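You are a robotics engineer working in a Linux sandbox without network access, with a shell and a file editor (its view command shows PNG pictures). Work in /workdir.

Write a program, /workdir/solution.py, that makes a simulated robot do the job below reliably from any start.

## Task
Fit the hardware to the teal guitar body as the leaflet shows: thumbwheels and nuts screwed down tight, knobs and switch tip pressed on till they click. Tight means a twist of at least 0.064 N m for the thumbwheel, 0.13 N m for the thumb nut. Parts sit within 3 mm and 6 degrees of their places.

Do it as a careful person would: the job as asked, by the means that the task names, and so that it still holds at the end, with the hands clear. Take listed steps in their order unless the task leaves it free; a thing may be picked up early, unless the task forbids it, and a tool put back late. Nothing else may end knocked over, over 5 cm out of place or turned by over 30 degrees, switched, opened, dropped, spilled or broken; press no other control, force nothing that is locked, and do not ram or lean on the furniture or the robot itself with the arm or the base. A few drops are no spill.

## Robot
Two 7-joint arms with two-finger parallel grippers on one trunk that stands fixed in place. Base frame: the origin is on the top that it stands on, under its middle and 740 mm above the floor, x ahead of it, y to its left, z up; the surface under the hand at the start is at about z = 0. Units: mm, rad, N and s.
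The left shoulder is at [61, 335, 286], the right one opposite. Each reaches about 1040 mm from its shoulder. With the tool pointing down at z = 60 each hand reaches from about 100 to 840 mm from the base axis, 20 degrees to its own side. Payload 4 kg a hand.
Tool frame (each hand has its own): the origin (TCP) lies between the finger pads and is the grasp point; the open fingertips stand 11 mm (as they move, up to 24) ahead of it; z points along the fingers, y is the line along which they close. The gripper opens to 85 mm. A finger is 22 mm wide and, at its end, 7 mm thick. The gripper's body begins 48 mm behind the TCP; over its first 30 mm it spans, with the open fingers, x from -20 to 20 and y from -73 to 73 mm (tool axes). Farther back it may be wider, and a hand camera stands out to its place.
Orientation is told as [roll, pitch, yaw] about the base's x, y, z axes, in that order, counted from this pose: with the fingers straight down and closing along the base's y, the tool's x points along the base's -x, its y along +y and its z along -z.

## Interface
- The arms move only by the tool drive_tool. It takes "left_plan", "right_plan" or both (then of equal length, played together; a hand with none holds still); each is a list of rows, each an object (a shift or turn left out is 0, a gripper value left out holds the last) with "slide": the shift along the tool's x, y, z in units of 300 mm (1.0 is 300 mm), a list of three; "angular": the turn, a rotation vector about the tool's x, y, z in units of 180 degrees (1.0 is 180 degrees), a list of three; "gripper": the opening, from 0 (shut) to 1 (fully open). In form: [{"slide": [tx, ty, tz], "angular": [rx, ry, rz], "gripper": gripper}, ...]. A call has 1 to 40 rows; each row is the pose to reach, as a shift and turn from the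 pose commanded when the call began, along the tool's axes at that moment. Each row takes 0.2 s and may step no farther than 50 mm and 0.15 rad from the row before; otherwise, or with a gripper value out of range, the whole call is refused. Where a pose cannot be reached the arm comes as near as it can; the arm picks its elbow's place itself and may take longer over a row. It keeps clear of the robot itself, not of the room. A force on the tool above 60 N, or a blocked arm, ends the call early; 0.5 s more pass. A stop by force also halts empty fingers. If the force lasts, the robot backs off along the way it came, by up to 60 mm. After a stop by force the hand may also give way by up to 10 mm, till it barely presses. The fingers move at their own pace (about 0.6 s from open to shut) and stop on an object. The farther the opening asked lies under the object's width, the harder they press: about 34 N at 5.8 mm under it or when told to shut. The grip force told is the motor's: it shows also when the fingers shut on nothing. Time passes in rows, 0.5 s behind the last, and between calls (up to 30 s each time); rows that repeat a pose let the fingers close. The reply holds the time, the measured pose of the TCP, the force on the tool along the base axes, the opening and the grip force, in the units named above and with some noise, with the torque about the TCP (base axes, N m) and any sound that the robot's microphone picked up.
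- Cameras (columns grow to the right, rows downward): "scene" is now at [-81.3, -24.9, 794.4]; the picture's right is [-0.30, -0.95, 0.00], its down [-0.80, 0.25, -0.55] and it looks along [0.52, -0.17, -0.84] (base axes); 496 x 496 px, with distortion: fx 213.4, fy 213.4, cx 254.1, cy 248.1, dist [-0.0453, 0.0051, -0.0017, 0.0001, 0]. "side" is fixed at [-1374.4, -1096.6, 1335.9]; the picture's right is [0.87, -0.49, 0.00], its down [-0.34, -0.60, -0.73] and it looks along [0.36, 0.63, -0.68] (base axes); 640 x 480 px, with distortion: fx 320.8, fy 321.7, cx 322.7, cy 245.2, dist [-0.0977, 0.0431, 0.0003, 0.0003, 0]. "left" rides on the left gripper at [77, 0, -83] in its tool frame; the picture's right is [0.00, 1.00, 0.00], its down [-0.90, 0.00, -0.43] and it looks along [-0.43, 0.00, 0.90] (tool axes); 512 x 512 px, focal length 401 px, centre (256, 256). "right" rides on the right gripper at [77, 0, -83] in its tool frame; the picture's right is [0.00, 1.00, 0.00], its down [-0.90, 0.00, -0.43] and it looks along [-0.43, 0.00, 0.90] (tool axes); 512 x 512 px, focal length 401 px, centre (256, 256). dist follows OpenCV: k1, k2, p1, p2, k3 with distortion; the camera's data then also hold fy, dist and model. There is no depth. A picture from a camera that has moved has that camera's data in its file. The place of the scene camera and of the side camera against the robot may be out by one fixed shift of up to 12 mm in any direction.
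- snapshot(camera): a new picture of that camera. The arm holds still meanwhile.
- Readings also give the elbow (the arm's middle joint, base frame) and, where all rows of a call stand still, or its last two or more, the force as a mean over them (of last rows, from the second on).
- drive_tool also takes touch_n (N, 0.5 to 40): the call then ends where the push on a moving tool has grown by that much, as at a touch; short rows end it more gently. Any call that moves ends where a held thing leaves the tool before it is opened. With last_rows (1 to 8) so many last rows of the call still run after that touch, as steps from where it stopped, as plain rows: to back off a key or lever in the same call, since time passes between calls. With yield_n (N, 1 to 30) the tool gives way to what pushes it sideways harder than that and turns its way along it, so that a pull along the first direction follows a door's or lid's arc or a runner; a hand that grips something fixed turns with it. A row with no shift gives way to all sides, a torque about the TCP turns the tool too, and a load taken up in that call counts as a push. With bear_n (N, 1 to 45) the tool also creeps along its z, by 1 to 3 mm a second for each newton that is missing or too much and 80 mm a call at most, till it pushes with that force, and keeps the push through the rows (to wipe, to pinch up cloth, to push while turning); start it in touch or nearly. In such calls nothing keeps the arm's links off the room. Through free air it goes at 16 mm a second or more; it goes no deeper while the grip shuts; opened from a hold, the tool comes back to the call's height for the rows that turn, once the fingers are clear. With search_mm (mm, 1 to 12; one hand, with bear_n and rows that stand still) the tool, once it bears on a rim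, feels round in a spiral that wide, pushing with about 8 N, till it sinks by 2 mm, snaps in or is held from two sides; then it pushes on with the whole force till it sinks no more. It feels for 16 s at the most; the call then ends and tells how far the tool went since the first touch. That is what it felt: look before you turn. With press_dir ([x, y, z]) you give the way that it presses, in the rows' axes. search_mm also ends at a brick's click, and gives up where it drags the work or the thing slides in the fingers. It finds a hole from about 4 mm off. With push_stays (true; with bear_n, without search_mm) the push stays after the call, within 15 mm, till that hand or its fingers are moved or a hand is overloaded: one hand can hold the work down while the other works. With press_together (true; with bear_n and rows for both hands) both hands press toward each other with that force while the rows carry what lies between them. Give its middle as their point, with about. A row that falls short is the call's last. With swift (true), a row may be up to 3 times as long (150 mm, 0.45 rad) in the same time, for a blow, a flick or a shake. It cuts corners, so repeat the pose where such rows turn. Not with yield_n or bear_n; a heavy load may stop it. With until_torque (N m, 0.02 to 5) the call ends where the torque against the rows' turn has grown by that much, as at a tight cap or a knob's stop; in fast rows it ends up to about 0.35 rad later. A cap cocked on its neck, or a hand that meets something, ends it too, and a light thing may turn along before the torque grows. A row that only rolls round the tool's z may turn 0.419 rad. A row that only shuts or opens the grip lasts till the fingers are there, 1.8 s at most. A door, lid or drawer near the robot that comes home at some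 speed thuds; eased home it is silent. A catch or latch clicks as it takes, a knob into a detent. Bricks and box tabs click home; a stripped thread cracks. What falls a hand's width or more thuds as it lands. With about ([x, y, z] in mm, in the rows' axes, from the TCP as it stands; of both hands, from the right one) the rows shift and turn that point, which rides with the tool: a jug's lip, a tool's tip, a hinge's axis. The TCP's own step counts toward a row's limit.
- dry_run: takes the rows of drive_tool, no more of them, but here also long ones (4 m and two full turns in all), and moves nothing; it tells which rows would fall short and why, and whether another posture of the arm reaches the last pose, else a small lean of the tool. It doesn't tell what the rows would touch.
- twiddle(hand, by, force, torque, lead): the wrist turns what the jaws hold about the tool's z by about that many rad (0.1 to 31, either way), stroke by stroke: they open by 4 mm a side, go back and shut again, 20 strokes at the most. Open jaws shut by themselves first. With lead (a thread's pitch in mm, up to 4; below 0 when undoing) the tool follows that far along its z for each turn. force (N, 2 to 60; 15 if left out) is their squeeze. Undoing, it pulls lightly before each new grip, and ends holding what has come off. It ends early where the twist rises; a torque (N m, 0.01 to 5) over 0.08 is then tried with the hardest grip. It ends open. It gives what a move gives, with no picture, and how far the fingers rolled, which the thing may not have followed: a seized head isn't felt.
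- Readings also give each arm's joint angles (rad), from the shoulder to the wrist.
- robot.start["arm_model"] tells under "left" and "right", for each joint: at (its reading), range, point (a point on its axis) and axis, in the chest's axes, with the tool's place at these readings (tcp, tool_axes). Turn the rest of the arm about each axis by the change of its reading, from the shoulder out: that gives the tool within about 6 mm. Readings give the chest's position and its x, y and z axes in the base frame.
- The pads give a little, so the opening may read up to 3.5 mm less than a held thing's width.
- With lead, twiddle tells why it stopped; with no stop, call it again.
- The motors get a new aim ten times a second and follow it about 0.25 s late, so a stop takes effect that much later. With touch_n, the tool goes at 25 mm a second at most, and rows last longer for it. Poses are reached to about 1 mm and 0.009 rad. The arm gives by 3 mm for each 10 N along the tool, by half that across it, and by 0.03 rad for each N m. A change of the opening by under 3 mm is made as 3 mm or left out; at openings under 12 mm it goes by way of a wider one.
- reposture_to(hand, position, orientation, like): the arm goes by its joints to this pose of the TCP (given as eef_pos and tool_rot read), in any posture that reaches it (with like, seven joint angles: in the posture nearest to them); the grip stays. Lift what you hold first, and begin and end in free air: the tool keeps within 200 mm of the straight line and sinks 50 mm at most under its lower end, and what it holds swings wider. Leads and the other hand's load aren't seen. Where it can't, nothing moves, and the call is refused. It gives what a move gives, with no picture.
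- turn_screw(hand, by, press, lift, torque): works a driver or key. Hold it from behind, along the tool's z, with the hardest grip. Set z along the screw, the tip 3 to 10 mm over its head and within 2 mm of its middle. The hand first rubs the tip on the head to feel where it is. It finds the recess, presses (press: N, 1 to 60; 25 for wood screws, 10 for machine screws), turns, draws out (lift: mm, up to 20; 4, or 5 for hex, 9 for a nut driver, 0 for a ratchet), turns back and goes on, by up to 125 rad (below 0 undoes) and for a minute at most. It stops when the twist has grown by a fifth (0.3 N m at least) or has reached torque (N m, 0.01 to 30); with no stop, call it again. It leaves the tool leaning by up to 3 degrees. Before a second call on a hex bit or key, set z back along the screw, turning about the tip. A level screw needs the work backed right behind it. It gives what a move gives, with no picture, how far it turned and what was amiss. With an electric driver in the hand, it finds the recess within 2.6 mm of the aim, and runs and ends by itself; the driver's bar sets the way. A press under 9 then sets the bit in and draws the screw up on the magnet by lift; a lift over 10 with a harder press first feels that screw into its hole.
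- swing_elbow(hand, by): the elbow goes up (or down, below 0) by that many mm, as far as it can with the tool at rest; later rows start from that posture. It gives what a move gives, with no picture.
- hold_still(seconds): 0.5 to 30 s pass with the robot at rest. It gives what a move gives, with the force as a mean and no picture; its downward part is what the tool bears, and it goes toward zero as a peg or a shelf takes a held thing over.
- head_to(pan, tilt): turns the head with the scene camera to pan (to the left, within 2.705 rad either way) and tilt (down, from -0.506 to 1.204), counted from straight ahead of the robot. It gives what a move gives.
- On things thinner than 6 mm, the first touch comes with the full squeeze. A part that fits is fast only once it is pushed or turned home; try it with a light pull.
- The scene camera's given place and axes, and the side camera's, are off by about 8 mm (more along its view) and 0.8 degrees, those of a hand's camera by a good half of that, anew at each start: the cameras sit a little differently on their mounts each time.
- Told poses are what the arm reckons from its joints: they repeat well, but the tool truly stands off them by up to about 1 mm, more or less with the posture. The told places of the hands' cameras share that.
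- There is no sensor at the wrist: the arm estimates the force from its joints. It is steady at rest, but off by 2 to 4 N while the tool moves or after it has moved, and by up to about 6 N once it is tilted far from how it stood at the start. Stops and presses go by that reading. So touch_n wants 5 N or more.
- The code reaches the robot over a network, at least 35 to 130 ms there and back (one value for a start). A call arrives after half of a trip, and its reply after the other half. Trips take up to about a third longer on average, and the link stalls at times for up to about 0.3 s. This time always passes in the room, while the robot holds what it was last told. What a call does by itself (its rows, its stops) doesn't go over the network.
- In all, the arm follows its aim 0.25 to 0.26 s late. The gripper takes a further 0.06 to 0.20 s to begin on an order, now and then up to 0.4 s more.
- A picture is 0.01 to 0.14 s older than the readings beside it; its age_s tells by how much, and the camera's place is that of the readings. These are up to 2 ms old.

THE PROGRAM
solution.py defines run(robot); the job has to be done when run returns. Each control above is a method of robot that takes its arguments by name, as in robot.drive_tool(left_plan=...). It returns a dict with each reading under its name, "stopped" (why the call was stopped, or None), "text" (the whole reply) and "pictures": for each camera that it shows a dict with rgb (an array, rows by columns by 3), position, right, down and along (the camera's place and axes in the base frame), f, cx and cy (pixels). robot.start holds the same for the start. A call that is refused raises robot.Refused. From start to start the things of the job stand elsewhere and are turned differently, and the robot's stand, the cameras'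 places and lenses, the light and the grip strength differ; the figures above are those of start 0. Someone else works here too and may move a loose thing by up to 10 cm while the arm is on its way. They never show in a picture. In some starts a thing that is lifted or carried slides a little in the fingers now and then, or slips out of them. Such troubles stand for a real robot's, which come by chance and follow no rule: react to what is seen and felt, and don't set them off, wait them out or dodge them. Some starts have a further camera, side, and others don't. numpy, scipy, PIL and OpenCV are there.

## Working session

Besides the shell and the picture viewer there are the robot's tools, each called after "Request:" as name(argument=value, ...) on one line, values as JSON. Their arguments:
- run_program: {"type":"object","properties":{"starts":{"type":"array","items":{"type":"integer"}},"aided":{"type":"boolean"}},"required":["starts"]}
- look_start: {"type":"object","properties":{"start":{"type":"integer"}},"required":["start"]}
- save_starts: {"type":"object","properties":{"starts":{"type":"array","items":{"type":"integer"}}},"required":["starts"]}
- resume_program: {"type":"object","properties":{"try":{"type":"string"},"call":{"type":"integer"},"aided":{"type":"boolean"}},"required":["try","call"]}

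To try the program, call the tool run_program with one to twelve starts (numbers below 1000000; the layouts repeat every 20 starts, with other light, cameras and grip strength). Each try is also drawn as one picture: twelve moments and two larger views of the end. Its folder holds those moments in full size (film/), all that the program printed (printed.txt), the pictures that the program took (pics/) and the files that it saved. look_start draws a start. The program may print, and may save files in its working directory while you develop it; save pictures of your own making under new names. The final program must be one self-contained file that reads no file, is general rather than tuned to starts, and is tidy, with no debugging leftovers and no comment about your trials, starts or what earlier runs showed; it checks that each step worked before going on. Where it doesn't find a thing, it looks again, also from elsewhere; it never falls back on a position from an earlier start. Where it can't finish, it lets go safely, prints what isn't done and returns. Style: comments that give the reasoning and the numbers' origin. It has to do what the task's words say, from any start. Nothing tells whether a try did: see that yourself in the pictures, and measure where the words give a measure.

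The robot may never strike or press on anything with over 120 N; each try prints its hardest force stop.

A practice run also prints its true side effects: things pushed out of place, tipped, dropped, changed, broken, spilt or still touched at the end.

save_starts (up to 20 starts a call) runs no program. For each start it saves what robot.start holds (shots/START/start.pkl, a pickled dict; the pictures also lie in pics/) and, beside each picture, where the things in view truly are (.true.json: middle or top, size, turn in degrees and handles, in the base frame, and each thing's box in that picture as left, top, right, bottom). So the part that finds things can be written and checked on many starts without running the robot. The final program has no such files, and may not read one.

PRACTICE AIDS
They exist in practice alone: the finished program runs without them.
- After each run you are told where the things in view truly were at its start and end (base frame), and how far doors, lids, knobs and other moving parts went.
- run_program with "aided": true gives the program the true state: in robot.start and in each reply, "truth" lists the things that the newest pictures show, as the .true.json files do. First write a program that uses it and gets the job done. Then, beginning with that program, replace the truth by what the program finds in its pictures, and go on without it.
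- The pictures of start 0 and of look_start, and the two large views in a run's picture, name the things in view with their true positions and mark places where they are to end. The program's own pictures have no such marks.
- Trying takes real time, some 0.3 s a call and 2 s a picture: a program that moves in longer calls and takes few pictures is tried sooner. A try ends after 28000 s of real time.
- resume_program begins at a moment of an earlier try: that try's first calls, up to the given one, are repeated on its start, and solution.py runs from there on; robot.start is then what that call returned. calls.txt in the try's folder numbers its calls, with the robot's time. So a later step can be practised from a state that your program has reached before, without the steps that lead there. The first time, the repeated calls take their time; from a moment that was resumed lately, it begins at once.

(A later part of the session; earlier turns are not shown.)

```bash
cd /workdir; grep -v -E ' found |   twiddle ' runs/012_start2/log.txt | cut -c1-210 | head -110
```

```text
     6 #0        drive_tool {} -> None | right joints allow a turn about the tool's z of: [4.887, -2.269]
     9 #0        drive_tool {} -> None | right joints allow a turn about the tool's z of: [3.84, -3.142]
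    13 #0        drive_tool {} -> None | left joints allow a turn about the tool's z of: [2.793, -4.887]
    15 #1 body from above 1.05 [349.   8.  46.] -1.57
    18 #1        drive_tool {} -> None | left joints allow a turn about the tool's z of: [2.443, -5.061]
    23 #2        drive_tool {} -> None | left joints allow a turn about the tool's z of: [2.269, -5.585]
    29 #3        drive_tool {} -> None | left joints allow a turn about the tool's z of: [3.142, -3.665]
    36 #4        drive_tool {} -> None | left joints allow a turn about the tool's z of: [2.967, -4.189]
    39 #5        swing_elbow {'hand': 'left', 'by': 300} -> None | left hand out of reach, approached as far as the arm can: row 1
    44 #5        drive_tool {} -> None | left joints allow a turn about the tool's z of: [2.967, -4.189]
    48 #6        drive_tool {} -> None | left joints allow a turn about the tool's z of: [2.094, -4.538]
    52 #7        drive_tool {} -> None | left joints allow a turn about the tool's z of: [1.222, -5.411]
    55 #8        drive_tool {} -> None | left joints allow a turn about the tool's z of: [0.524, -6.283]
    62 #9        drive_tool {} -> None | left joints allow a turn about the tool's z of: [2.967, -3.84]
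    68 #9        drive_tool {} -> None | right joints allow a turn about the tool's z of: [4.538, -3.142]
    70 #9        drive_tool {} -> None | right joints allow a turn about the tool's z of: [4.712, -2.967]
    72 #10 body from above 1.06 [346.  17.  46.] -1.57
    75 #10        drive_tool {} -> None | right joints allow a turn about the tool's z of: [5.411, -2.443]
    81 #11        drive_tool {} -> None | right joints allow a turn about the tool's z of: [3.142, -4.014]
    87 #12        drive_tool {} -> None | right joints allow a turn about the tool's z of: [3.316, -4.014]
    91 #13        drive_tool {} -> None | right joints allow a turn about the tool's z of: [4.189, -3.316]
    96 #14        drive_tool {} -> None | right joints allow a turn about the tool's z of: [4.189, -3.316]
   100 #15        drive_tool {} -> None | right joints allow a turn about the tool's z of: [3.491, -2.967]
   104 #16        drive_tool {} -> None | right joints allow a turn about the tool's z of: [3.491, -2.967]
   113 #17        drive_tool {} -> None | right joints allow a turn about the tool's z of: [2.443, -5.934]
   121 #18        drive_tool {} -> None | right joints allow a turn about the tool's z of: [2.967, -5.061]
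   126 #19        drive_tool {} -> None | right joints allow a turn about the tool's z of: [3.316, -4.887]
   131 #20        drive_tool {} -> None | right joints allow a turn about the tool's z of: [4.189, -4.189]
   135 #21        drive_tool {} -> None | right joints allow a turn about the tool's z of: [4.189, -4.363]
   140 #22        drive_tool {} -> None | right joints allow a turn about the tool's z of: [4.712, -3.316]
   146 #23        drive_tool {} -> None | right joints allow a turn about the tool's z of: [5.236, -3.316]
   151 #24        drive_tool {} -> None | right joints allow a turn about the tool's z of: [6.109, -2.269]
   153 #25 calibrated right [ 1.78  1.17 -1.92] [-0.53 -0.21  0.  ] [348.42  12.6   45.37] -90.01 0.97 8
   160 #25        drive_tool {} -> None | right joints allow a turn about the tool's z of: [4.363, -2.618]
   163 #25        drive_tool {} -> None | right joints allow a turn about the tool's z of: [3.84, -3.142]
   165 #25        swing_elbow {'hand': 'left', 'by': 300} -> None | left hand out of reach, approached as far as the arm can: row 1
   173 #25        drive_tool {} -> None | left joints allow a turn about the tool's z of: [2.443, -4.538]
   177 #25        drive_tool {} -> None | left joints allow a turn about the tool's z of: [1.92, -5.934]
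   183 #26        drive_tool {} -> None | left joints allow a turn about the tool's z of: [2.967, -5.061]
   188 #27        drive_tool {} -> None | left joints allow a turn about the tool's z of: [3.316, -4.538]
   194 #28        drive_tool {} -> None | left joints allow a turn about the tool's z of: [4.189, -4.014]
   199 #29        drive_tool {} -> None | left joints allow a turn about the tool's z of: [4.014, -4.014]
   205 #30        drive_tool {} -> None | left joints allow a turn about the tool's z of: [4.363, -3.142]
   210 #31        drive_tool {} -> None | left joints allow a turn about the tool's z of: [5.411, -2.269]
   216 #32        drive_tool {} -> None | left joints allow a turn about the tool's z of: [5.76, -1.92]
   218 #33 calibrated left [-0.32  0.9  -3.14] [-0.53  0.11 -0.1 ] [349.42  11.97  45.77] -89.98 0.94 8
   218 #33 layout like 2
   218 #33 --- spacer [-91. -41.   0.]
   218 #33 move spacer right cost 1.28 w 16.14 lean 0.0 from [208.56 253.08   6.  ] to [308.39 102.95  45.77]
   243 #33        drive_tool {} -> None | right joints allow a turn about the tool's z of: [3.84, -3.142]
   250 #33        drive_tool {} -> None | left joints allow a turn about the tool's z of: [3.142, -3.84]
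   258 #33        drive_tool {} -> None | right joints allow a turn about the tool's z of: [3.491, -3.84]
   262 #34        drive_tool {} -> None | right joints allow a turn about the tool's z of: [3.491, -3.665]
   264 #35 loose spacer at [206.62 252.94   5.3 ] off [-1.94 -0.15 -0.7 ] -0.0 match [0.77 0.78] paint 1.0
   266 #35        drive_tool {} -> None | right joints allow a turn about the tool's z of: [3.665, -3.665]
   267 #35        drive_tool {'touch_n': 7} -> None | right joints allow a turn about the tool's z of: [3.665, -3.665]
   270 #35        drive_tool {'touch_n': 7} -> None | right joints allow a turn about the tool's z of: [3.665, -3.665]
   273 #35 down -0.25 [-0.22  0.46 -0.25] lift 0.1
   274 #35        drive_tool {} -> None | right joints allow a turn about the tool's z of: [3.665, -3.665]
   275 #35 shut 15.6 of 16.14 moved [-0.22  0.46 -0.25] lift 0.1
   276 #35        drive_tool {} -> None | right joints allow a turn about the tool's z of: [3.491, -3.665]
   280 #35        drive_tool {} -> None | right joints allow a turn about the tool's z of: [4.014, -4.014]
   286 #36        drive_tool {} -> None | right joints allow a turn about the tool's z of: [3.84, -3.84]
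   289 #37 held spacer [-1.04 -0.11 -0.37] [ 0. -0.  0.] [0.88] | free [-2.19 -0.12  1.14] [0.   0.43 0.  ] [0.88]
   289 #37 body off [-1.38  0.83 -0.25] 0.03 match [0.71 0.66] points 1349
   290 #37        drive_tool {} -> None | right joints allow a turn about the tool's z of: [3.84, -3.84]
   293 #37        drive_tool {} -> None | right joints allow a turn about the tool's z of: [3.84, -3.84]
   296 #37        drive_tool {} -> None | right joints allow a turn about the tool's z of: [3.84, -3.84]
   298 #37 above [ 0.48  0.24 31.94] 0.25 depth wanted 30.0
   300 #37        drive_tool {'touch_n': 7} -> stopped in row 5 (right hand): the force on the tool changed by as much as was asked; the commanded pose now lies on the row's line, as far along as the tool got |
   302 #37 lowered [ 0.58  0.34 29.44] depth 1.75 force [0.5 0.3 4.4] lift 2.2
   307 #37        drive_tool {'bear_n': 10, 'press_dir': [0.0019999986666669337, 0.0029999895000130256, 0.9999935000130418], 'search_mm': 4} -> stopped in row 5 (right hand): it sank and bears again, or is held
   309 #37 searched [-0.02 -1.16  1.04] depth 30.16 force [ 1.5 -0.2  1.5]
   309 #37 eased depth 30.16 lift -0.7
   310 #37        drive_tool {} -> None | right joints allow a turn about the tool's z of: [3.84, -3.84]
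   311 #37        drive_tool {} -> None | right joints allow a turn about the tool's z of: [3.84, -3.84]
   313 #37        drive_tool {} -> None | right joints allow a turn about the tool's z of: [4.014, -4.014]
   318 #38        drive_tool {} -> None | right joints allow a turn about the tool's z of: [3.84, -3.84]
   320 #39 body off [-0.01 -0.26 -0.04] -0.04 match [0.72 0.68] points 1154
   320 #39 seat spacer off [ 0.4  -0.33  0.3 ] tilt 0.4 yaw 0.0 match [0.73 0.71]
   320 #39 --- spacer [-91.  41.   0.]
   320 #39 move spacer right cost 1.02 w 16.14 lean 0.0 from [398.16 244.98   6.  ] to [389.   103.54  45.49]
   321 #39        drive_tool {} -> None | right joints allow a turn about the tool's z of: [3.84, -3.84]
   324 #39        drive_tool {} -> None | right joints allow a turn about the tool's z of: [3.84, -3.316]
   328 #40        drive_tool {} -> None | right joints allow a turn about the tool's z of: [3.665, -3.142]
   331 #41 loose spacer at [397.48 245.81   5.14] off [-0.68  0.84 -0.86] -0.0 match [0.89 0.8 ] paint 1.0
   332 #41        drive_tool {} -> None | right joints allow a turn about the tool's z of: [3.665, -3.142]
   333 #41        drive_tool {'touch_n': 7} -> None | right joints allow a turn about the tool's z of: [3.665, -3.142]
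   337 #41        drive_tool {'touch_n': 7} -> None | right joints allow a turn about the tool's z of: [3.665, -3.142]
   339 #41 down -0.1 [ 0.02  0.29 -0.1 ] lift 2.0
   340 #41        drive_tool {} -> None | right joints allow a turn about the tool's z of: [3.665, -3.142]
   342 #41 shut 15.6 of 16.14 moved [ 0.02  0.19 -0.1 ] lift 1.4
   343 #41        drive_tool {} -> None | right joints allow a turn about the tool's z of: [3.665, -3.142]
   346 #41        drive_tool {} -> None | right joints allow a turn about the tool's z of: [4.014, -3.84]
   351 #42        drive_tool {} -> None | right joints allow a turn about the tool's z of: [3.84, -3.665]
   354 #43 held spacer [-0.29 -0.15  0.19] [-0.   -0.01  0.  ] [0.88] | free [-2.25 -0.18  2.97] [-0.   -3.14  0.  ] [0.88]
   354 #43 body off [-0.32  0.39  0.05] -0.01 match [0.69 0.45] points 674
   356 #43        drive_tool {} -> None | right joints allow a turn about the tool's z of: [3.84, -3.665]
   358 #43        drive_tool {} -> None | right joints allow a turn about the tool's z of: [3.84, -3.665]
   361 #43        drive_tool {} -> None | right joints allow a turn about the tool's z of: [3.84, -3.665]
   362 #43 above [ 0.1  -0.35 31.82] 0.42 depth wanted 30.0
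   364 #43        drive_tool {'touch_n': 7} -> stopped in row 7 (right hand): the force on the tool changed by as much as was asked; the commanded pose now lies on the row's line, as far along as the tool got |
   365 #43 lowered [-0.2  -0.15 29.02] depth 2.18 force [ 3.  -0.6  2.5] lift 1.3
   365 #43 eased depth 2.18 lift 1.3
   366 #43        drive_tool {} -> None | right joints allow a turn about the tool's z of: [3.84, -3.665]
   368 #43        drive_tool {} -> None | right joints allow a turn about the tool's z of: [3.84, -3.665]
   370 #43        drive_tool {} -> None | right joints allow a turn about the tool's z of: [4.014, -3.84]
   373 #44        drive_tool {} -> None | right joints allow a turn about the tool's z of: [3.84, -3.665]
   374 #45 body off [ 0.26 -0.09 -0.07] 0.03 match [0.74 0.39] points 688
   374 #45 seat spacer off [-0.55 -1.18 -1.19] tilt 1.0 yaw -0.0 match [0.72 0.67]
```

```bash
cd /workdir; ls; ls src dev runs; wc -l src/*; cat dev/build.sh dev/tail.py
```

```text
dev
pics
runs
shots
solution.py
src
start0
dev:
ba0.npy
ba0.py
ba1.npy
ba1.py
base.py
bodies.pkl
build.sh
cal.pkl
cam.py
ds.py
ex1.py
ex2.py
ex3.py
ex4.py
ex5.py
ex6.py
find.pkl
maps.py
mont.py
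outline.py
parts0.py
posts0.py
posts1.py
pp.py
prop.pkl
survey_main.py
t1.py
t10.py
t11.py
t12.py
t2.py
t3.py
t4.py
t5.py
t6.py
t7.py
t8.py
t9.py
t_cal.py
t_find.py
t_find2.py
t_plan.py
t_prop.py
t_prop2.py
t_room.py
t_why.py
t_x.py
tail.py
truth.pkl
v

runs:
002_start0
003_start0
004_start0
005_start0
006_start0
007_start0
008_start0
009_start10
009_start12
009_start17
009_start7
010_start0
010_start1
010_start10
010_start11
010_start2
010_start3
010_start4
010_start5
010_start6
010_start7
010_start8
010_start9
011_start10
011_start12
011_start13
011_start14
011_start15
011_start16
011_start17
011_start18
011_start19
011_start8
012_start13
012_start2
012_start5
012_start8
012_start9

src:
a_head.py
b_view.py
c_arm.py
d_room.py
e_edges.py
f_body.py
g_parts.py
h_find.py
i_grips.py
j_bench.py
k_work.py
    91 src/a_head.py
   109 src/b_view.py
   326 src/c_arm.py
    61 src/d_room.py
   153 src/e_edges.py
    78 src/f_body.py
   123 src/g_parts.py
   179 src/h_find.py
    61 src/i_grips.py
   342 src/j_bench.py
   435 src/k_work.py
  1958 total
#!/bin/bash
# usage: build.sh final | build.sh dev [extra python]
cd /workdir
if [ "$1" = final ]; then cat src/*.py | grep -v '# DEV$' > solution.py
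else cat src/*.py dev/tail.py > solution.py; echo "$2" >> solution.py; fi
python -c "import ast;ast.parse(open('solution.py').read())" && wc -l solution.py


import pickle, time, traceback
np.set_printoptions(suppress=True, linewidth=220, precision=2)
cv2.setNumThreads(1)
_LOG = []; _T = [0.0]; _N = [0]; _VIEWS = []; _FITS = []
def log(*a):
    if not _LOG: _LOG.append(open('log.txt', 'w'))
    print(f'{_T[0]:6.0f} #{_N[0]}', *[round(float(x), 2) if isinstance(x, (float, np.floating)) else x for x in a], file=_LOG[0], flush=True)
def log_call(arm, control, args):
    r = arm.reply; _T[0] = r['time']
    extra = [l for l in r['text'].split('\n') if l and not re.match(r'(time|left_|right_|chest|head pan)', l)]
    if r['stopped'] or extra: log('      ', control, {k: v for k, v in args.items() if not k.endswith('plan')}, '->', r['stopped'], '|', ' / '.join(extra)[:260])
def log_view(arm, view):
    _N[0] += 1
    _VIEWS.append(dict(n=_N[0], arm=arm.name, jpg=cv2.imencode('.png', view.rgb.astype(np.uint8))[1] if False else None, told=(view.told.p, view.told.R), focal=view.focal, centre=view.centre, mount=arm.mount, grey=arm.grey, tool=(view.tool.p, view.tool.R), w=arm.width, t=_T[0],
        load=arm.load and arm.load.kind.name, held=arm.load and (arm.held.p, arm.held.R)))
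    view.n = _N[0]
    with open('views.pkl', 'ab') as f: pickle.dump(_VIEWS[-1], f)
def log_fit(views, edges, pose):
    with open('fits.pkl', 'ab') as f: pickle.dump(([v.n for v in views], pose.p, pose.R), f)
def log_state(b):
    pickle.dump(dict(body=(b.body.p, b.body.R), parts=[(p.kind.name, p.pose.p, p.pose.R) for p in b.parts], heights=b.room.heights, mat=b.room.mat, mounts=[a.mount for a in b.arms], greys=[a.grey for a in b.arms]), open('state.pkl', 'wb'))
_run = run
def run(robot):
    try:
        ONLY = globals().get('only')
        if ONLY is None: return _run(robot)
        fitter = Fitter(robot)
        try:
            fitter.survey()
            for kind in ONLY(fitter):
                for seat in kind.seats:
                    try: fitter.fit(kind, seat)
                    except Trouble as trouble:
                        print('gave up', trouble); log('GAVE UP', trouble); fitter.finish()
        except (Trouble, robot.Refused) as trouble: print('Stopped', trouble); log('STOP', traceback.format_exc())
        fitter.finish()
    except Exception:
        log(traceback.format_exc()); print(traceback.format_exc()[-400:])
```

```bash
cd /workdir; cat src/a_head.py src/b_view.py src/c_arm.py
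```

```text
"""Fit the hardware to the teal guitar body in the leaflet's order.

Units are mm, rad and N; places are in the base frame unless a name says otherwise.
"""
import collections
import contextlib
import copy
import functools
import itertools
import math
import re

import cv2
import numpy as np
from scipy import ndimage
from scipy.spatial.transform import Rotation

UP = np.array([0.0, 0.0, 1.0])


class Trouble(Exception):
    """A step did not work; the text says what was seen or felt."""


# ---------------------------------------------------------------- geometry

def wrap(angle, period=2 * math.pi):
    return (angle + period / 2) % period - period / 2


def unit(vector):
    return vector / np.maximum(np.linalg.norm(vector, axis=-1, keepdims=True), 1e-9)


def turn(rotation_vector):
    return Rotation.from_rotvec(rotation_vector).as_matrix()


def turn_z(angle):
    c, s = math.cos(angle), math.sin(angle)
    return np.array([[c, -s, 0.0], [s, c, 0.0], [0.0, 0.0, 1.0]])


def turn_y(angle):
    c, s = math.cos(angle), math.sin(angle)
    return np.array([[c, 0.0, s], [0.0, 1.0, 0.0], [-s, 0.0, c]])


class Pose:
    """A place p and three axes, the columns of R. a @ b is b seen from the frame that holds a."""

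    def __init__(self, p=(0.0, 0.0, 0.0), R=np.eye(3)):
        self.p = np.array(p, float)
        self.R = R

    def __matmul__(self, other):
        return Pose(self.apply(other.p), self.R @ other.R)

    def apply(self, points):
        return np.asarray(points, float) @ self.R.T + self.p

    def local(self, points):
        return (np.asarray(points, float) - self.p) @ self.R

    def inverse(self):
        return Pose(-self.p @ self.R, self.R.T)

    def shifted(self, by):
        return Pose(self.p + by, self.R)

    def towards(self, other, share):
        swing = Rotation.from_matrix(self.R.T @ other.R).as_rotvec()
        return Pose(self.p + share * (other.p - self.p), self.R @ turn(share * swing))

    def gap(self, other):
        """Distance and angle to another pose."""
        cosine = (np.trace(self.R.T @ other.R) - 1) / 2
        return np.linalg.norm(other.p - self.p), math.acos(min(1.0, max(-1.0, cosine)))

    @property
    def yaw(self):
        return math.atan2(self.R[1, 0], self.R[0, 0])


def upright(p, yaw=0.0):
    return Pose(p, turn_z(yaw))


def tool_axes(heading, lean=0.0):
    """Fingers down and the camera towards heading; a lean above 0 lifts the camera's side."""
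    return turn_z(heading) @ np.diag([1.0, -1.0, -1.0]) @ turn_y(lean)


# ---------------------------------------------------------------- pictures

CAMERA_TILT = math.atan2(0.43, 0.90)    # with this lean a hand camera looks straight down
HAND_CAMERA = Pose((77, 0, -83), turn_y(-CAMERA_TILT) @ turn_z(math.pi / 2))    # from the data sheet


class View:
    """One picture with its camera."""

    def __init__(self, picture):
        self.rgb = picture['rgb'].astype(np.float32)
        u, _, vt = np.linalg.svd(np.array([picture['right'], picture['down'], picture['along']]).T)
        self.camera = self.told = Pose(picture['position'], u @ vt)
        self.focal = np.array([picture['f'], picture.get('fy', picture['f'])])
        self.centre = np.array([picture['cx'], picture['cy']])
        self.dist = picture.get('dist')
        self.usable = np.pad(np.ones(np.subtract(self.rgb.shape[:2], 6), np.uint8), 3)
        self.grey = None        # the colour that the mat has in this camera's pictures
        self.tool = None        # the pose of the tool that carried the camera

    def remount(self, mount):
        """mount is the shift and the turn by which the camera stands off its told place."""
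        self.camera = self.told @ Pose(mount[:3], turn(mount[3:]))
        return self

    def hide(self, corners, margin=0):
        """Leave out what a convex thing with these corners covers, and a margin of so many pixels."""
        silhouette = cv2.convexHull(self.project(corners).astype(np.int32))
        cv2.fillConvexPoly(self.usable, silhouette, 0)
        cv2.polylines(self.usable, [silhouette], True, 0, 1 + 2 * margin)

    def project(self, points):
        c = self.camera.local(points)
        xy = c[..., :2] / np.maximum(c[..., 2:], 1e-3)
        if self.dist is not None:
            k1, k2, p1, p2, k3 = self.dist
            x, y = np.moveaxis(np.clip(xy, -2, 2), -1, 0)
            r = x * x + y * y
            s = 1 + r * (k1 + r * (k2 + r * k3))
            xy = np.stack([x * s + 2 * p1 * x * y + p2 * (r + 2 * x * x),
                           y * s + 2 * p2 * x * y + p1 * (r + 2 * y * y)], -1)
        return np.clip(self.centre + self.focal * xy, -1e4, 1e4)

    def colours(self, pixels):
        return sample(self.rgb, pixels)

    def shows(self, pixels):
        return sample(self.usable, pixels, cv2.INTER_NEAREST, cv2.BORDER_CONSTANT) > 0

    def tones(self, rgb):
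        """Colours against the mat's, as logarithms: how light, how warm (red over blue), how lime."""
        red, green, blue = np.moveaxis(np.log(rgb / self.grey + 0.03), -1, 0)
        return np.stack([green, red - blue, green - (red + blue) / 2], -1)

    def footprint(self):
        """The piece of the table that it shows, up to 520 mm from the camera."""
        rays = np.array([(x, y, 1) for x in (-0.64, 0.64) for y in (-0.64, 0.6)]) @ self.camera.R.T
        corners = self.camera.p + rays * np.minimum(self.camera.p[2] / np.maximum(-rays[:, 2:], 1e-3), 520)
        return Grid(corners.min(0)[:2], corners.max(0)[:2], 1)

    def directions(self):
        return directions(self.rgb, 1.3, 1.2)


def directions(picture, blur, grain):
    """The direction of the edge at each pixel, as cosine and sine of its doubled angle.

    Doubling makes dark-to-light and light-to-dark alike. The length is about 1 for any slope steeper
    than grain (levels a pixel), so that black on grey counts like white on grey."""
    picture = cv2.GaussianBlur(picture, (0, 0), blur)
    dx, dy = cv2.Sobel(picture, -1, 1, 0, scale=1 / 8), cv2.Sobel(picture, -1, 0, 1, scale=1 / 8)
    xx, yy, xy = (cv2.transform(a * b, np.ones((1, 3))) for a, b in ((dx, dx), (dy, dy), (dx, dy)))
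    return np.dstack([yy - xx, -2 * xy]) / (xx + yy + grain ** 2)[..., None]


def sample(image, pixels, how=cv2.INTER_LINEAR, border=cv2.BORDER_REPLICATE):
    """The image's values at pixels (..., 2). remap takes only 32767 a side, hence the folding."""
    flat = np.asarray(pixels, np.float32).reshape(-1, 2)
    folded = np.resize(flat, (len(flat) // 256 + 1, 256, 2))
    values = cv2.remap(image, folded, None, how, borderMode=border)
    return values.reshape((-1,) + image.shape[2:])[:len(flat)].reshape(pixels.shape[:-1] + image.shape[2:])


class Grid:
    """Square cells on a level plane; the first index runs along x."""

    def __init__(self, low, high, cell):
        self.low, self.cell = np.array(low, float), cell
        self.xy = np.stack(np.meshgrid(np.arange(low[0], high[0], cell),
                                       np.arange(low[1], high[1], cell), indexing='ij'), -1)
        self.shape = self.xy.shape[:2]

    def at(self, z):
        return np.dstack([self.xy, np.full(self.shape, float(z))])

    def pixels(self, points):
        return ((np.asarray(points)[..., :2] - self.low) / self.cell)[..., ::-1]

    def lookup(self, values, points):
        return sample(values, self.pixels(points), cv2.INTER_NEAREST)

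    def fill(self, *polygons):
        mask = np.zeros(self.shape, np.uint8)
        for polygon in polygons:
            cv2.fillPoly(mask, [np.round(self.pixels(polygon) * 16).astype(np.int32)], 1, shift=4)
        return mask


# ---------------------------------------------------------------- arms

UPPER_ARM, FOREARM, WRIST_TO_TCP = 421.0, 314.0, 309.0    # from robot.start["arm_model"]
SHOULDERS = {'left': np.array([60.0, 330.0, 286.0]), 'right': np.array([60.0, -330.0, 286.0])}
ROW_MM, ROW_RAD = 45.0, 0.135   # a tenth under the limits of one row
FULL_OPEN = 85.0
PAD_HALF = 11.0                 # half a finger's width


def tip_reach(opening):
    """How far the fingertips stand ahead of the TCP: 11 mm when open, on 57 mm parallel links."""
    return math.sqrt(57.0 ** 2 - (opening / 2 - 5.9) ** 2) - 32.8


def hand_balls(width, spare=0.0):
    """The hand as balls (x, y, z, radius) in the tool frame, for all openings from width to width + spare.

    The fingers' balls are points on their edges."""
    tip, opening = tip_reach(width), min(width + spare, FULL_OPEN)
    inner, balls = opening / 2, []
    for side in (-1, 1):
        # A pad is 7 to 8 mm thick; 6.5 mm up its backing makes that 13 mm.
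        balls += [(x, side * y, z, 1.0) for x in (-PAD_HALF, 0, PAD_HALF)
                  for y, z in ((width / 2, tip), (inner + 8, tip), (inner + 13, tip - 6.5), (inner + 14, tip - 22))]
        balls += [(0, side * (inner + 10), tip - 42, 18.0), (0, side * (38 + opening / 6), -52, 23.0)]
    balls += [(0, 0, -70, 30.0), (-34, 0, -103, 30.0), (60, 0, -105, 26.0), (85, 0, -97, 24.0), (52, 0, -160, 34.0)]
    balls += [(0, 0, -z, 47.0) for z in (112, 150, 190, 230, 270, 309)]
    return np.array(balls)


def hand_corners(opening):
    """Convex pieces, in the tool frame, that cover what the hand's camera sees of the hand."""
    tip, inner = tip_reach(opening), opening / 2
    section = ((inner - 1, tip + 2), (inner + 11, tip + 2), (inner + 17, tip - 6), (inner - 1, tip - 60),
               (inner + 45, tip - 38), (inner + 70, tip - 60))
    fingers = [[(x, side * y, z) for x in (-14, 14) for y, z in section] for side in (-1, 1)]
    return fingers + [[(x, y, -46) for x in (0, 22) for y in (-50, 50)]]


def radius_for(shoulder_angle, rise):
    """How far out the wrist is, at this rise over the shoulder, when the upper arm leans out by that angle."""
    drop = UPPER_ARM * math.cos(shoulder_angle) - rise
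    return UPPER_ARM * math.sin(shoulder_angle) + math.sqrt(max(FOREARM ** 2 - drop ** 2, 0.0))


def straight(start, goal, step=10.0):
    """Poses along the straight way, both ends included."""
    distance, angle = start.gap(goal)
    return [start.towards(goal, share) for share in np.linspace(0, 1, 2 + int(max(distance / step, angle / 0.06)))]


def paced(path):
    """Cut a finely sampled path into rows that keep within a row's limits and start and end gently."""
    gaps = [a.gap(b) for a, b in zip(path, path[1:])]
    run = np.cumsum([0.0] + [max(d / ROW_MM, a / ROW_RAD) + 1e-9 for d, a in gaps])
    if run[-1] < 0.1:
        return path[-1:]
    middles = np.arange(math.ceil(run[-1]) + 2) + 0.5
    steps = np.minimum(2, np.minimum(middles, middles[::-1]))
    places = np.interp(np.cumsum(steps) * run[-1] / steps.sum(), run, np.arange(len(path)))
    index = np.minimum(places.astype(int), len(path) - 2)
    return [path[i].towards(path[i + 1], place - i) for i, place in zip(index, places)]


class Arm:
    """One arm with its gripper and camera. aim is the pose from which the next rows count."""

    def __init__(self, robot, name):
        self.robot, self.name = robot, name
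        self.side = 1 if name == 'left' else -1
        self.shoulder = SHOULDERS[name]
        self.reply = robot.start
        self.aim = self.pose
        self.mount = np.zeros(6)    # see View.remount
        self.grey = None            # see View.tones
        self.heard_click = False
        self.parked = False
        self.load = None            # the part in the fingers
        self.held = None            # its pose in the tool's frame
        self.holding = 0.0          # the opening read when it was gripped

    # ---- readings

    def read(self, key):
        return np.array(self.reply[f'{self.name}_{key}'], float)

    @property
    def pose(self):
        axes = Rotation.from_euler('xyz', self.read('tool_rot')).as_matrix() @ np.diag([-1.0, 1.0, -1.0])
        return Pose(self.read('eef_pos'), axes)

    @property
    def width(self):
        return min(float(self.read('gripper_width')), FULL_OPEN)

    @property
    def lift(self):
        """The upward force on the tool. It has an offset, so only its changes count."""
        return self.read('contact_force')[2]

    def call(self, control, **arguments):
        """Use one of the robot's controls. Returns why it ended early, or None."""
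        self.reply = getattr(self.robot, control)(**arguments)
        text = self.reply['text']
        self.heard_click |= 'snap' in text or 'click' in text
        log_call(self, control, arguments)  # DEV
        return self.reply['stopped'] or ('a row was out of reach' if 'out of reach' in text else None)

    def look(self):
        self.settle()
        view = View(self.robot.snapshot(camera=self.name)['pictures'][self.name]).remount(self.mount)
        view.tool, view.grey = self.pose, self.grey
        for corners in hand_corners(self.width):
            view.hide(view.tool.apply(corners))
        log_view(self, view)  # DEV
        return view

    # ---- moving

    def plan(self, rows, opening=None):
        plan, before = [], np.zeros(3)
        for pose in rows:
            step = self.aim.inverse() @ pose
            angular = Rotation.from_matrix(step.R).as_rotvec()
            # Past half a turn the vector has to grow on instead of flipping over.
            before = min(angular, angular - 2 * math.pi * unit(angular), key=lambda v: np.linalg.norm(v - before))
            row = {'slide': (step.p / 300).tolist(), 'angular': (before / math.pi).tolist()}
            if opening is not None:
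                row['gripper'] = min(opening / FULL_OPEN, 1.0)
            plan.append(row)
        return {f'{self.name}_plan': plan}

    def drive(self, rows, opening=None, **options):
        """Play the rows. Returns why they ended early, or None."""
        while rows:
            # Rows are given as turns from the call's first pose; beyond 2.8 rad a new call is begun.
            count = next((k for k, row in enumerate(rows[:40]) if k and self.aim.gap(row)[1] > 2.8), 40)
            batch, rows = rows[:count], rows[count:]
            stopped = self.call('drive_tool', **self.plan(batch, opening), **options)
            self.aim = batch[-1]
            if stopped or 'bear_n' in options:
                self.settle()
                return stopped
        return None

    def settle(self):
        """Wait till the arm has stopped swaying, and count on from where it stands.

        The arm stays up to 1 mm off what is commanded; counting from the reading takes that out."""
        for _ in range(6):
            before = self.pose
            self.call('hold_still', seconds=0.5)
            if before.gap(self.pose)[0] < 0.12:
                break
        self.aim = self.pose

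    def grip(self, opening):
        self.drive([self.aim], opening)

    def slide(self, goal):
        """A short, straight move through free air."""
        stopped = self.drive(paced(straight(self.aim, goal)))
        if stopped:
            raise Trouble(f'the {self.name} arm was stopped: {stopped}')

    def feel(self, goal, step=1.5):
        """Go slowly to goal or to the first touch. Returns how far above goal the tool ends."""
        # The force reading is off by up to 4 N on the move, so 7 N is the lightest sure touch.
        if not self.drive(straight(self.aim, goal, step)[1:], touch_n=7):
            self.settle()
        return self.pose.p[2] - goal.p[2]

    def creep(self, goal):
        """Feel down to goal in two stages; the second makes good what the first was off."""
        short = self.feel(goal.shifted(3 * UP), 4)
        return short + 3 if short > 2 else self.feel(goal)

    def push(self, force, **options):
        """Bear straight down."""
        return self.drive([self.aim] * 5, bear_n=force, press_dir=(-self.aim.R[2]).tolist(), **options)

    def ease(self, unloaded):
        """Take the push off, or the hand would jump down on opening. The arm gives 0.3 mm a newton."""
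        for _ in range(3):
            if self.lift - unloaded > 3:
                self.drive(straight(self.aim, self.aim.shifted(UP * 0.3 * (self.lift - unloaded - 1)), 3)[1:])
                self.settle()

    def can_follow(self, rows):
        """Ask the robot. dry_run takes only 40 rows, but long ones, so the rows are thinned out."""
        every = math.ceil(len(rows) / 40)
        try:
            return 'every row is in reach' in self.robot.dry_run(**self.plan(rows[::-every][::-1]))['text']
        except self.robot.Refused:
            return False

    def raise_elbow(self):
        """The arm picks its elbow's place itself. All planning here assumes that it stands up."""
        if abs(self.read('joint angles')[2]) > 0.9 and self.read('joint angles')[1] > 0:
            self.call('swing_elbow', hand=self.name, by=300)
            self.settle()
        _, shoulder, twist, *_ = self.read('joint angles')
        if (abs(twist) > 1.3 or shoulder < -0.1) and self.aim.p[2] > 250:
            # The shoulder has flipped over; the way back leads through the upright upper arm.
            _, azimuth, _, _, _, roll = self.polar(self.aim)
            goal = self.from_polar([radius_for(0, 330), azimuth, 307, 0, 0, np.clip(roll, -2, 2)])
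            angles = Rotation.from_matrix(goal.R @ np.diag([-1.0, 1.0, -1.0])).as_euler('xyz')
            with contextlib.suppress(self.robot.Refused):
                self.call('reposture_to', hand=self.name, position=goal.p.tolist(), orientation=angles.tolist(),
                          like=self.joints_for(goal))
                self.settle()

    # ---- a rough model of the arm, for choosing poses and ways

    def elbow_for(self, pose):
        """The wrist's middle, and the elbow's place when it stands straight above the line to it."""
        wrist = pose.p - WRIST_TO_TCP * pose.R[:, 2]
        offset = wrist - self.shoulder
        distance, radius = math.hypot(*offset), max(math.hypot(*offset[:2]), 1e-6)
        cosine = (UPPER_ARM ** 2 + distance ** 2 - FOREARM ** 2) / (2 * UPPER_ARM * distance)
        rise = math.atan2(offset[2], radius) + math.acos(min(1.0, cosine))
        return wrist, self.shoulder + UPPER_ARM * np.append(offset[:2] / radius * math.cos(rise), math.sin(rise))

    def joints_for(self, pose):
        """The joint angles for a pose with the elbow up."""
        wrist, elbow = self.elbow_for(pose)
        azimuth = math.atan2(wrist[1] - self.shoulder[1], wrist[0] - self.shoulder[0])
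        out, across, _ = turn_z(azimuth).T
        upper, fore, (x, y, z) = (elbow - self.shoulder) / UPPER_ARM, unit(wrist - elbow), pose.R.T
        twist = math.atan2(z @ across, z @ (fore[2] * out - (fore @ out) * UP))
        return [-self.side * azimuth, math.atan2(upper @ out, upper[2]), 0.0, math.acos(min(1.0, upper @ fore)),
                self.side * twist, math.acos(min(1.0, fore @ z)), -self.side * math.atan2(fore @ y, fore @ x)]

    def strain(self, pose):
        """0 for a comfortable pose, more near joint limits and singular postures, infinite beyond."""
        distance = math.hypot(*(pose.p - WRIST_TO_TCP * pose.R[:, 2] - self.shoulder))
        # The elbow's range allows 244 to 735 mm from shoulder to wrist.
        if not 252 < distance < 724:
            return math.inf
        swing, shoulder, _, _, twist, bend, roll = self.joints_for(pose)
        if abs(swing) > 2.4 or shoulder < 0.05 or abs(twist) > 2 or bend > 1.92 or abs(roll) > 2.65:
            return math.inf
        return (max(0.0, 290 - distance) / 60 + max(0.0, distance - 680) / 60 + 8 * max(0.0, 0.22 - shoulder)
                + 3 * max(0.0, 0.45 - bend) + 0.1 * abs(roll) + 1.5 * max(0.0, abs(roll) - 1.9))

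    def polar(self, pose):
        """A pose as the arm sees it: the wrist's radius and azimuth about the shoulder, the TCP's
        height, and the tool's tilt (two values) and roll against the arm's upright plane."""
        offset = pose.p - WRIST_TO_TCP * pose.R[:, 2] - self.shoulder
        azimuth = math.atan2(offset[1], offset[0])
        axes = turn_z(-azimuth) @ pose.R
        across = math.hypot(axes[0, 2], axes[1, 2])
        tilt = np.array([axes[1, 2], -axes[0, 2], 0.0]) * math.atan2(across, -axes[2, 2]) / max(across, 1e-9)
        level = turn(-tilt) @ axes
        roll = math.atan2(level[1, 0], level[0, 0])
        # Of roll's values a turn apart, the one that the last joint has.
        last_joint = -self.side * self.joints_for(pose)[6]
        return np.array([math.hypot(*offset[:2]), azimuth, pose.p[2], *tilt[:2], last_joint + wrap(roll - last_joint)])

    def from_polar(self, polar):
        radius, azimuth, z, tilt_x, tilt_y, roll = polar
        axes = turn_z(azimuth) @ turn([tilt_x, tilt_y, 0.0]) @ tool_axes(roll)
        p = self.shoulder + turn_z(azimuth)[:, 0] * radius + WRIST_TO_TCP * axes[:, 2]
        return Pose([p[0], p[1], z], axes)

    def routes(self, goal):
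        """Ways to goal, the lowest first, each as three paths: up, across and down.

        A swing round the shoulder rolls the way that the last joint allows, not the shortest way,
        and keeps the upper arm leaning out, since upright it is singular and may flip over. Its
        different radii give a choice of ways past the mast."""
        def raised(pose):
            while pose.p[2] < height - 0.1:
                higher = pose.shifted(UP * min(20, height - pose.p[2]))
                if self.strain(higher) > self.strain(pose) + 0.5 and self.strain(higher) > 1.5:
                    break
                pose = higher
            return pose

        def aloft(polar, radius):
            rise = height + WRIST_TO_TCP * math.cos(math.hypot(*polar[3:5])) - self.shoulder[2]
            least = max(radius_for(0.22, rise), math.sqrt(max(265 ** 2 - rise ** 2, 0.0)))
            return np.r_[min(max(radius, least), math.sqrt(max(722 ** 2 - rise ** 2, 0.0))), polar[1], height, polar[3:]]

        top = max(self.aim.p[2], goal.p[2])
        for height in [top] + [z for z in (top + 35, 130, 210, 310, 380) if z > top + 20]:
            leave, arrive = raised(self.aim), raised(goal)
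            up, down = straight(self.aim, leave), straight(arrive, goal)
            start, end = self.polar(leave), self.polar(arrive)
            last_joint = -self.side * self.read('joint angles')[6]
            start[5] = last_joint + wrap(start[5] - last_joint)
            across = straight(leave, arrive)
            worst = max(self.strain(leave), self.strain(arrive)) + 0.5
            if abs(end[5] - start[5]) + abs(end[1] - start[1]) < 3 and max(map(self.strain, across)) < worst:
                yield up, across, down
            for radii in [(start[0], end[0])] + [(radius, radius) for radius in (end[0], start[0], 450, 350, 550)]:
                corners = [aloft(start, start[0]), aloft(start, radii[0]), aloft(end, radii[1]), aloft(end, end[0])]
                swing = [self.from_polar(a + share * (b - a)) for a, b in zip(corners, corners[1:])
                         for share in np.linspace(0, 1, 2 + int(np.abs((b - a) / [15, 0.03, 15, 0.08, 0.08, 0.1]).max()))]
                yield up, straight(leave, swing[0]) + swing + straight(swing[-1], arrive), down

    def balls(self, poses, hand):
        """Hand, forearm and upper arm as balls in the base frame: their centres for each pose, and their radii."""
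        wrists, elbows = np.moveaxis([self.elbow_for(pose) for pose in poses], 1, 0)
        links = [wrists + (elbows - wrists) * k / 4 for k in (1, 2, 3, 4)]
        links += [elbows + (self.shoulder - elbows) * k / 5 for k in (1, 2)]
        hands = np.array([pose.apply(hand[:, :3]) for pose in poses])
        return np.hstack([hands, np.stack(links, 1)]), np.r_[hand[:, 3], np.full(6, 60.0)]

    def hand(self):
        """The hand as it is now, with what it holds, as balls in the tool frame."""
        balls = hand_balls(self.width)
        if self.load is None:
            return balls
        points = self.held.apply(self.load.kind.corners)
        return np.vstack([balls, np.column_stack([points, np.ones(len(points))])])

    def rods(self, pose, elbow):
        wrist = pose.p - WRIST_TO_TCP * pose.R[:, 2]
        return [Rod(self.shoulder, elbow, 60), Rod(elbow, wrist, 60), Rod(wrist, pose.p, 100)]

    def parking(self, azimuth=1.2):
        """A pose out to its own side and above everything."""
        return self.from_polar([470, self.side * azimuth, 330, 0, 0, 0])
```

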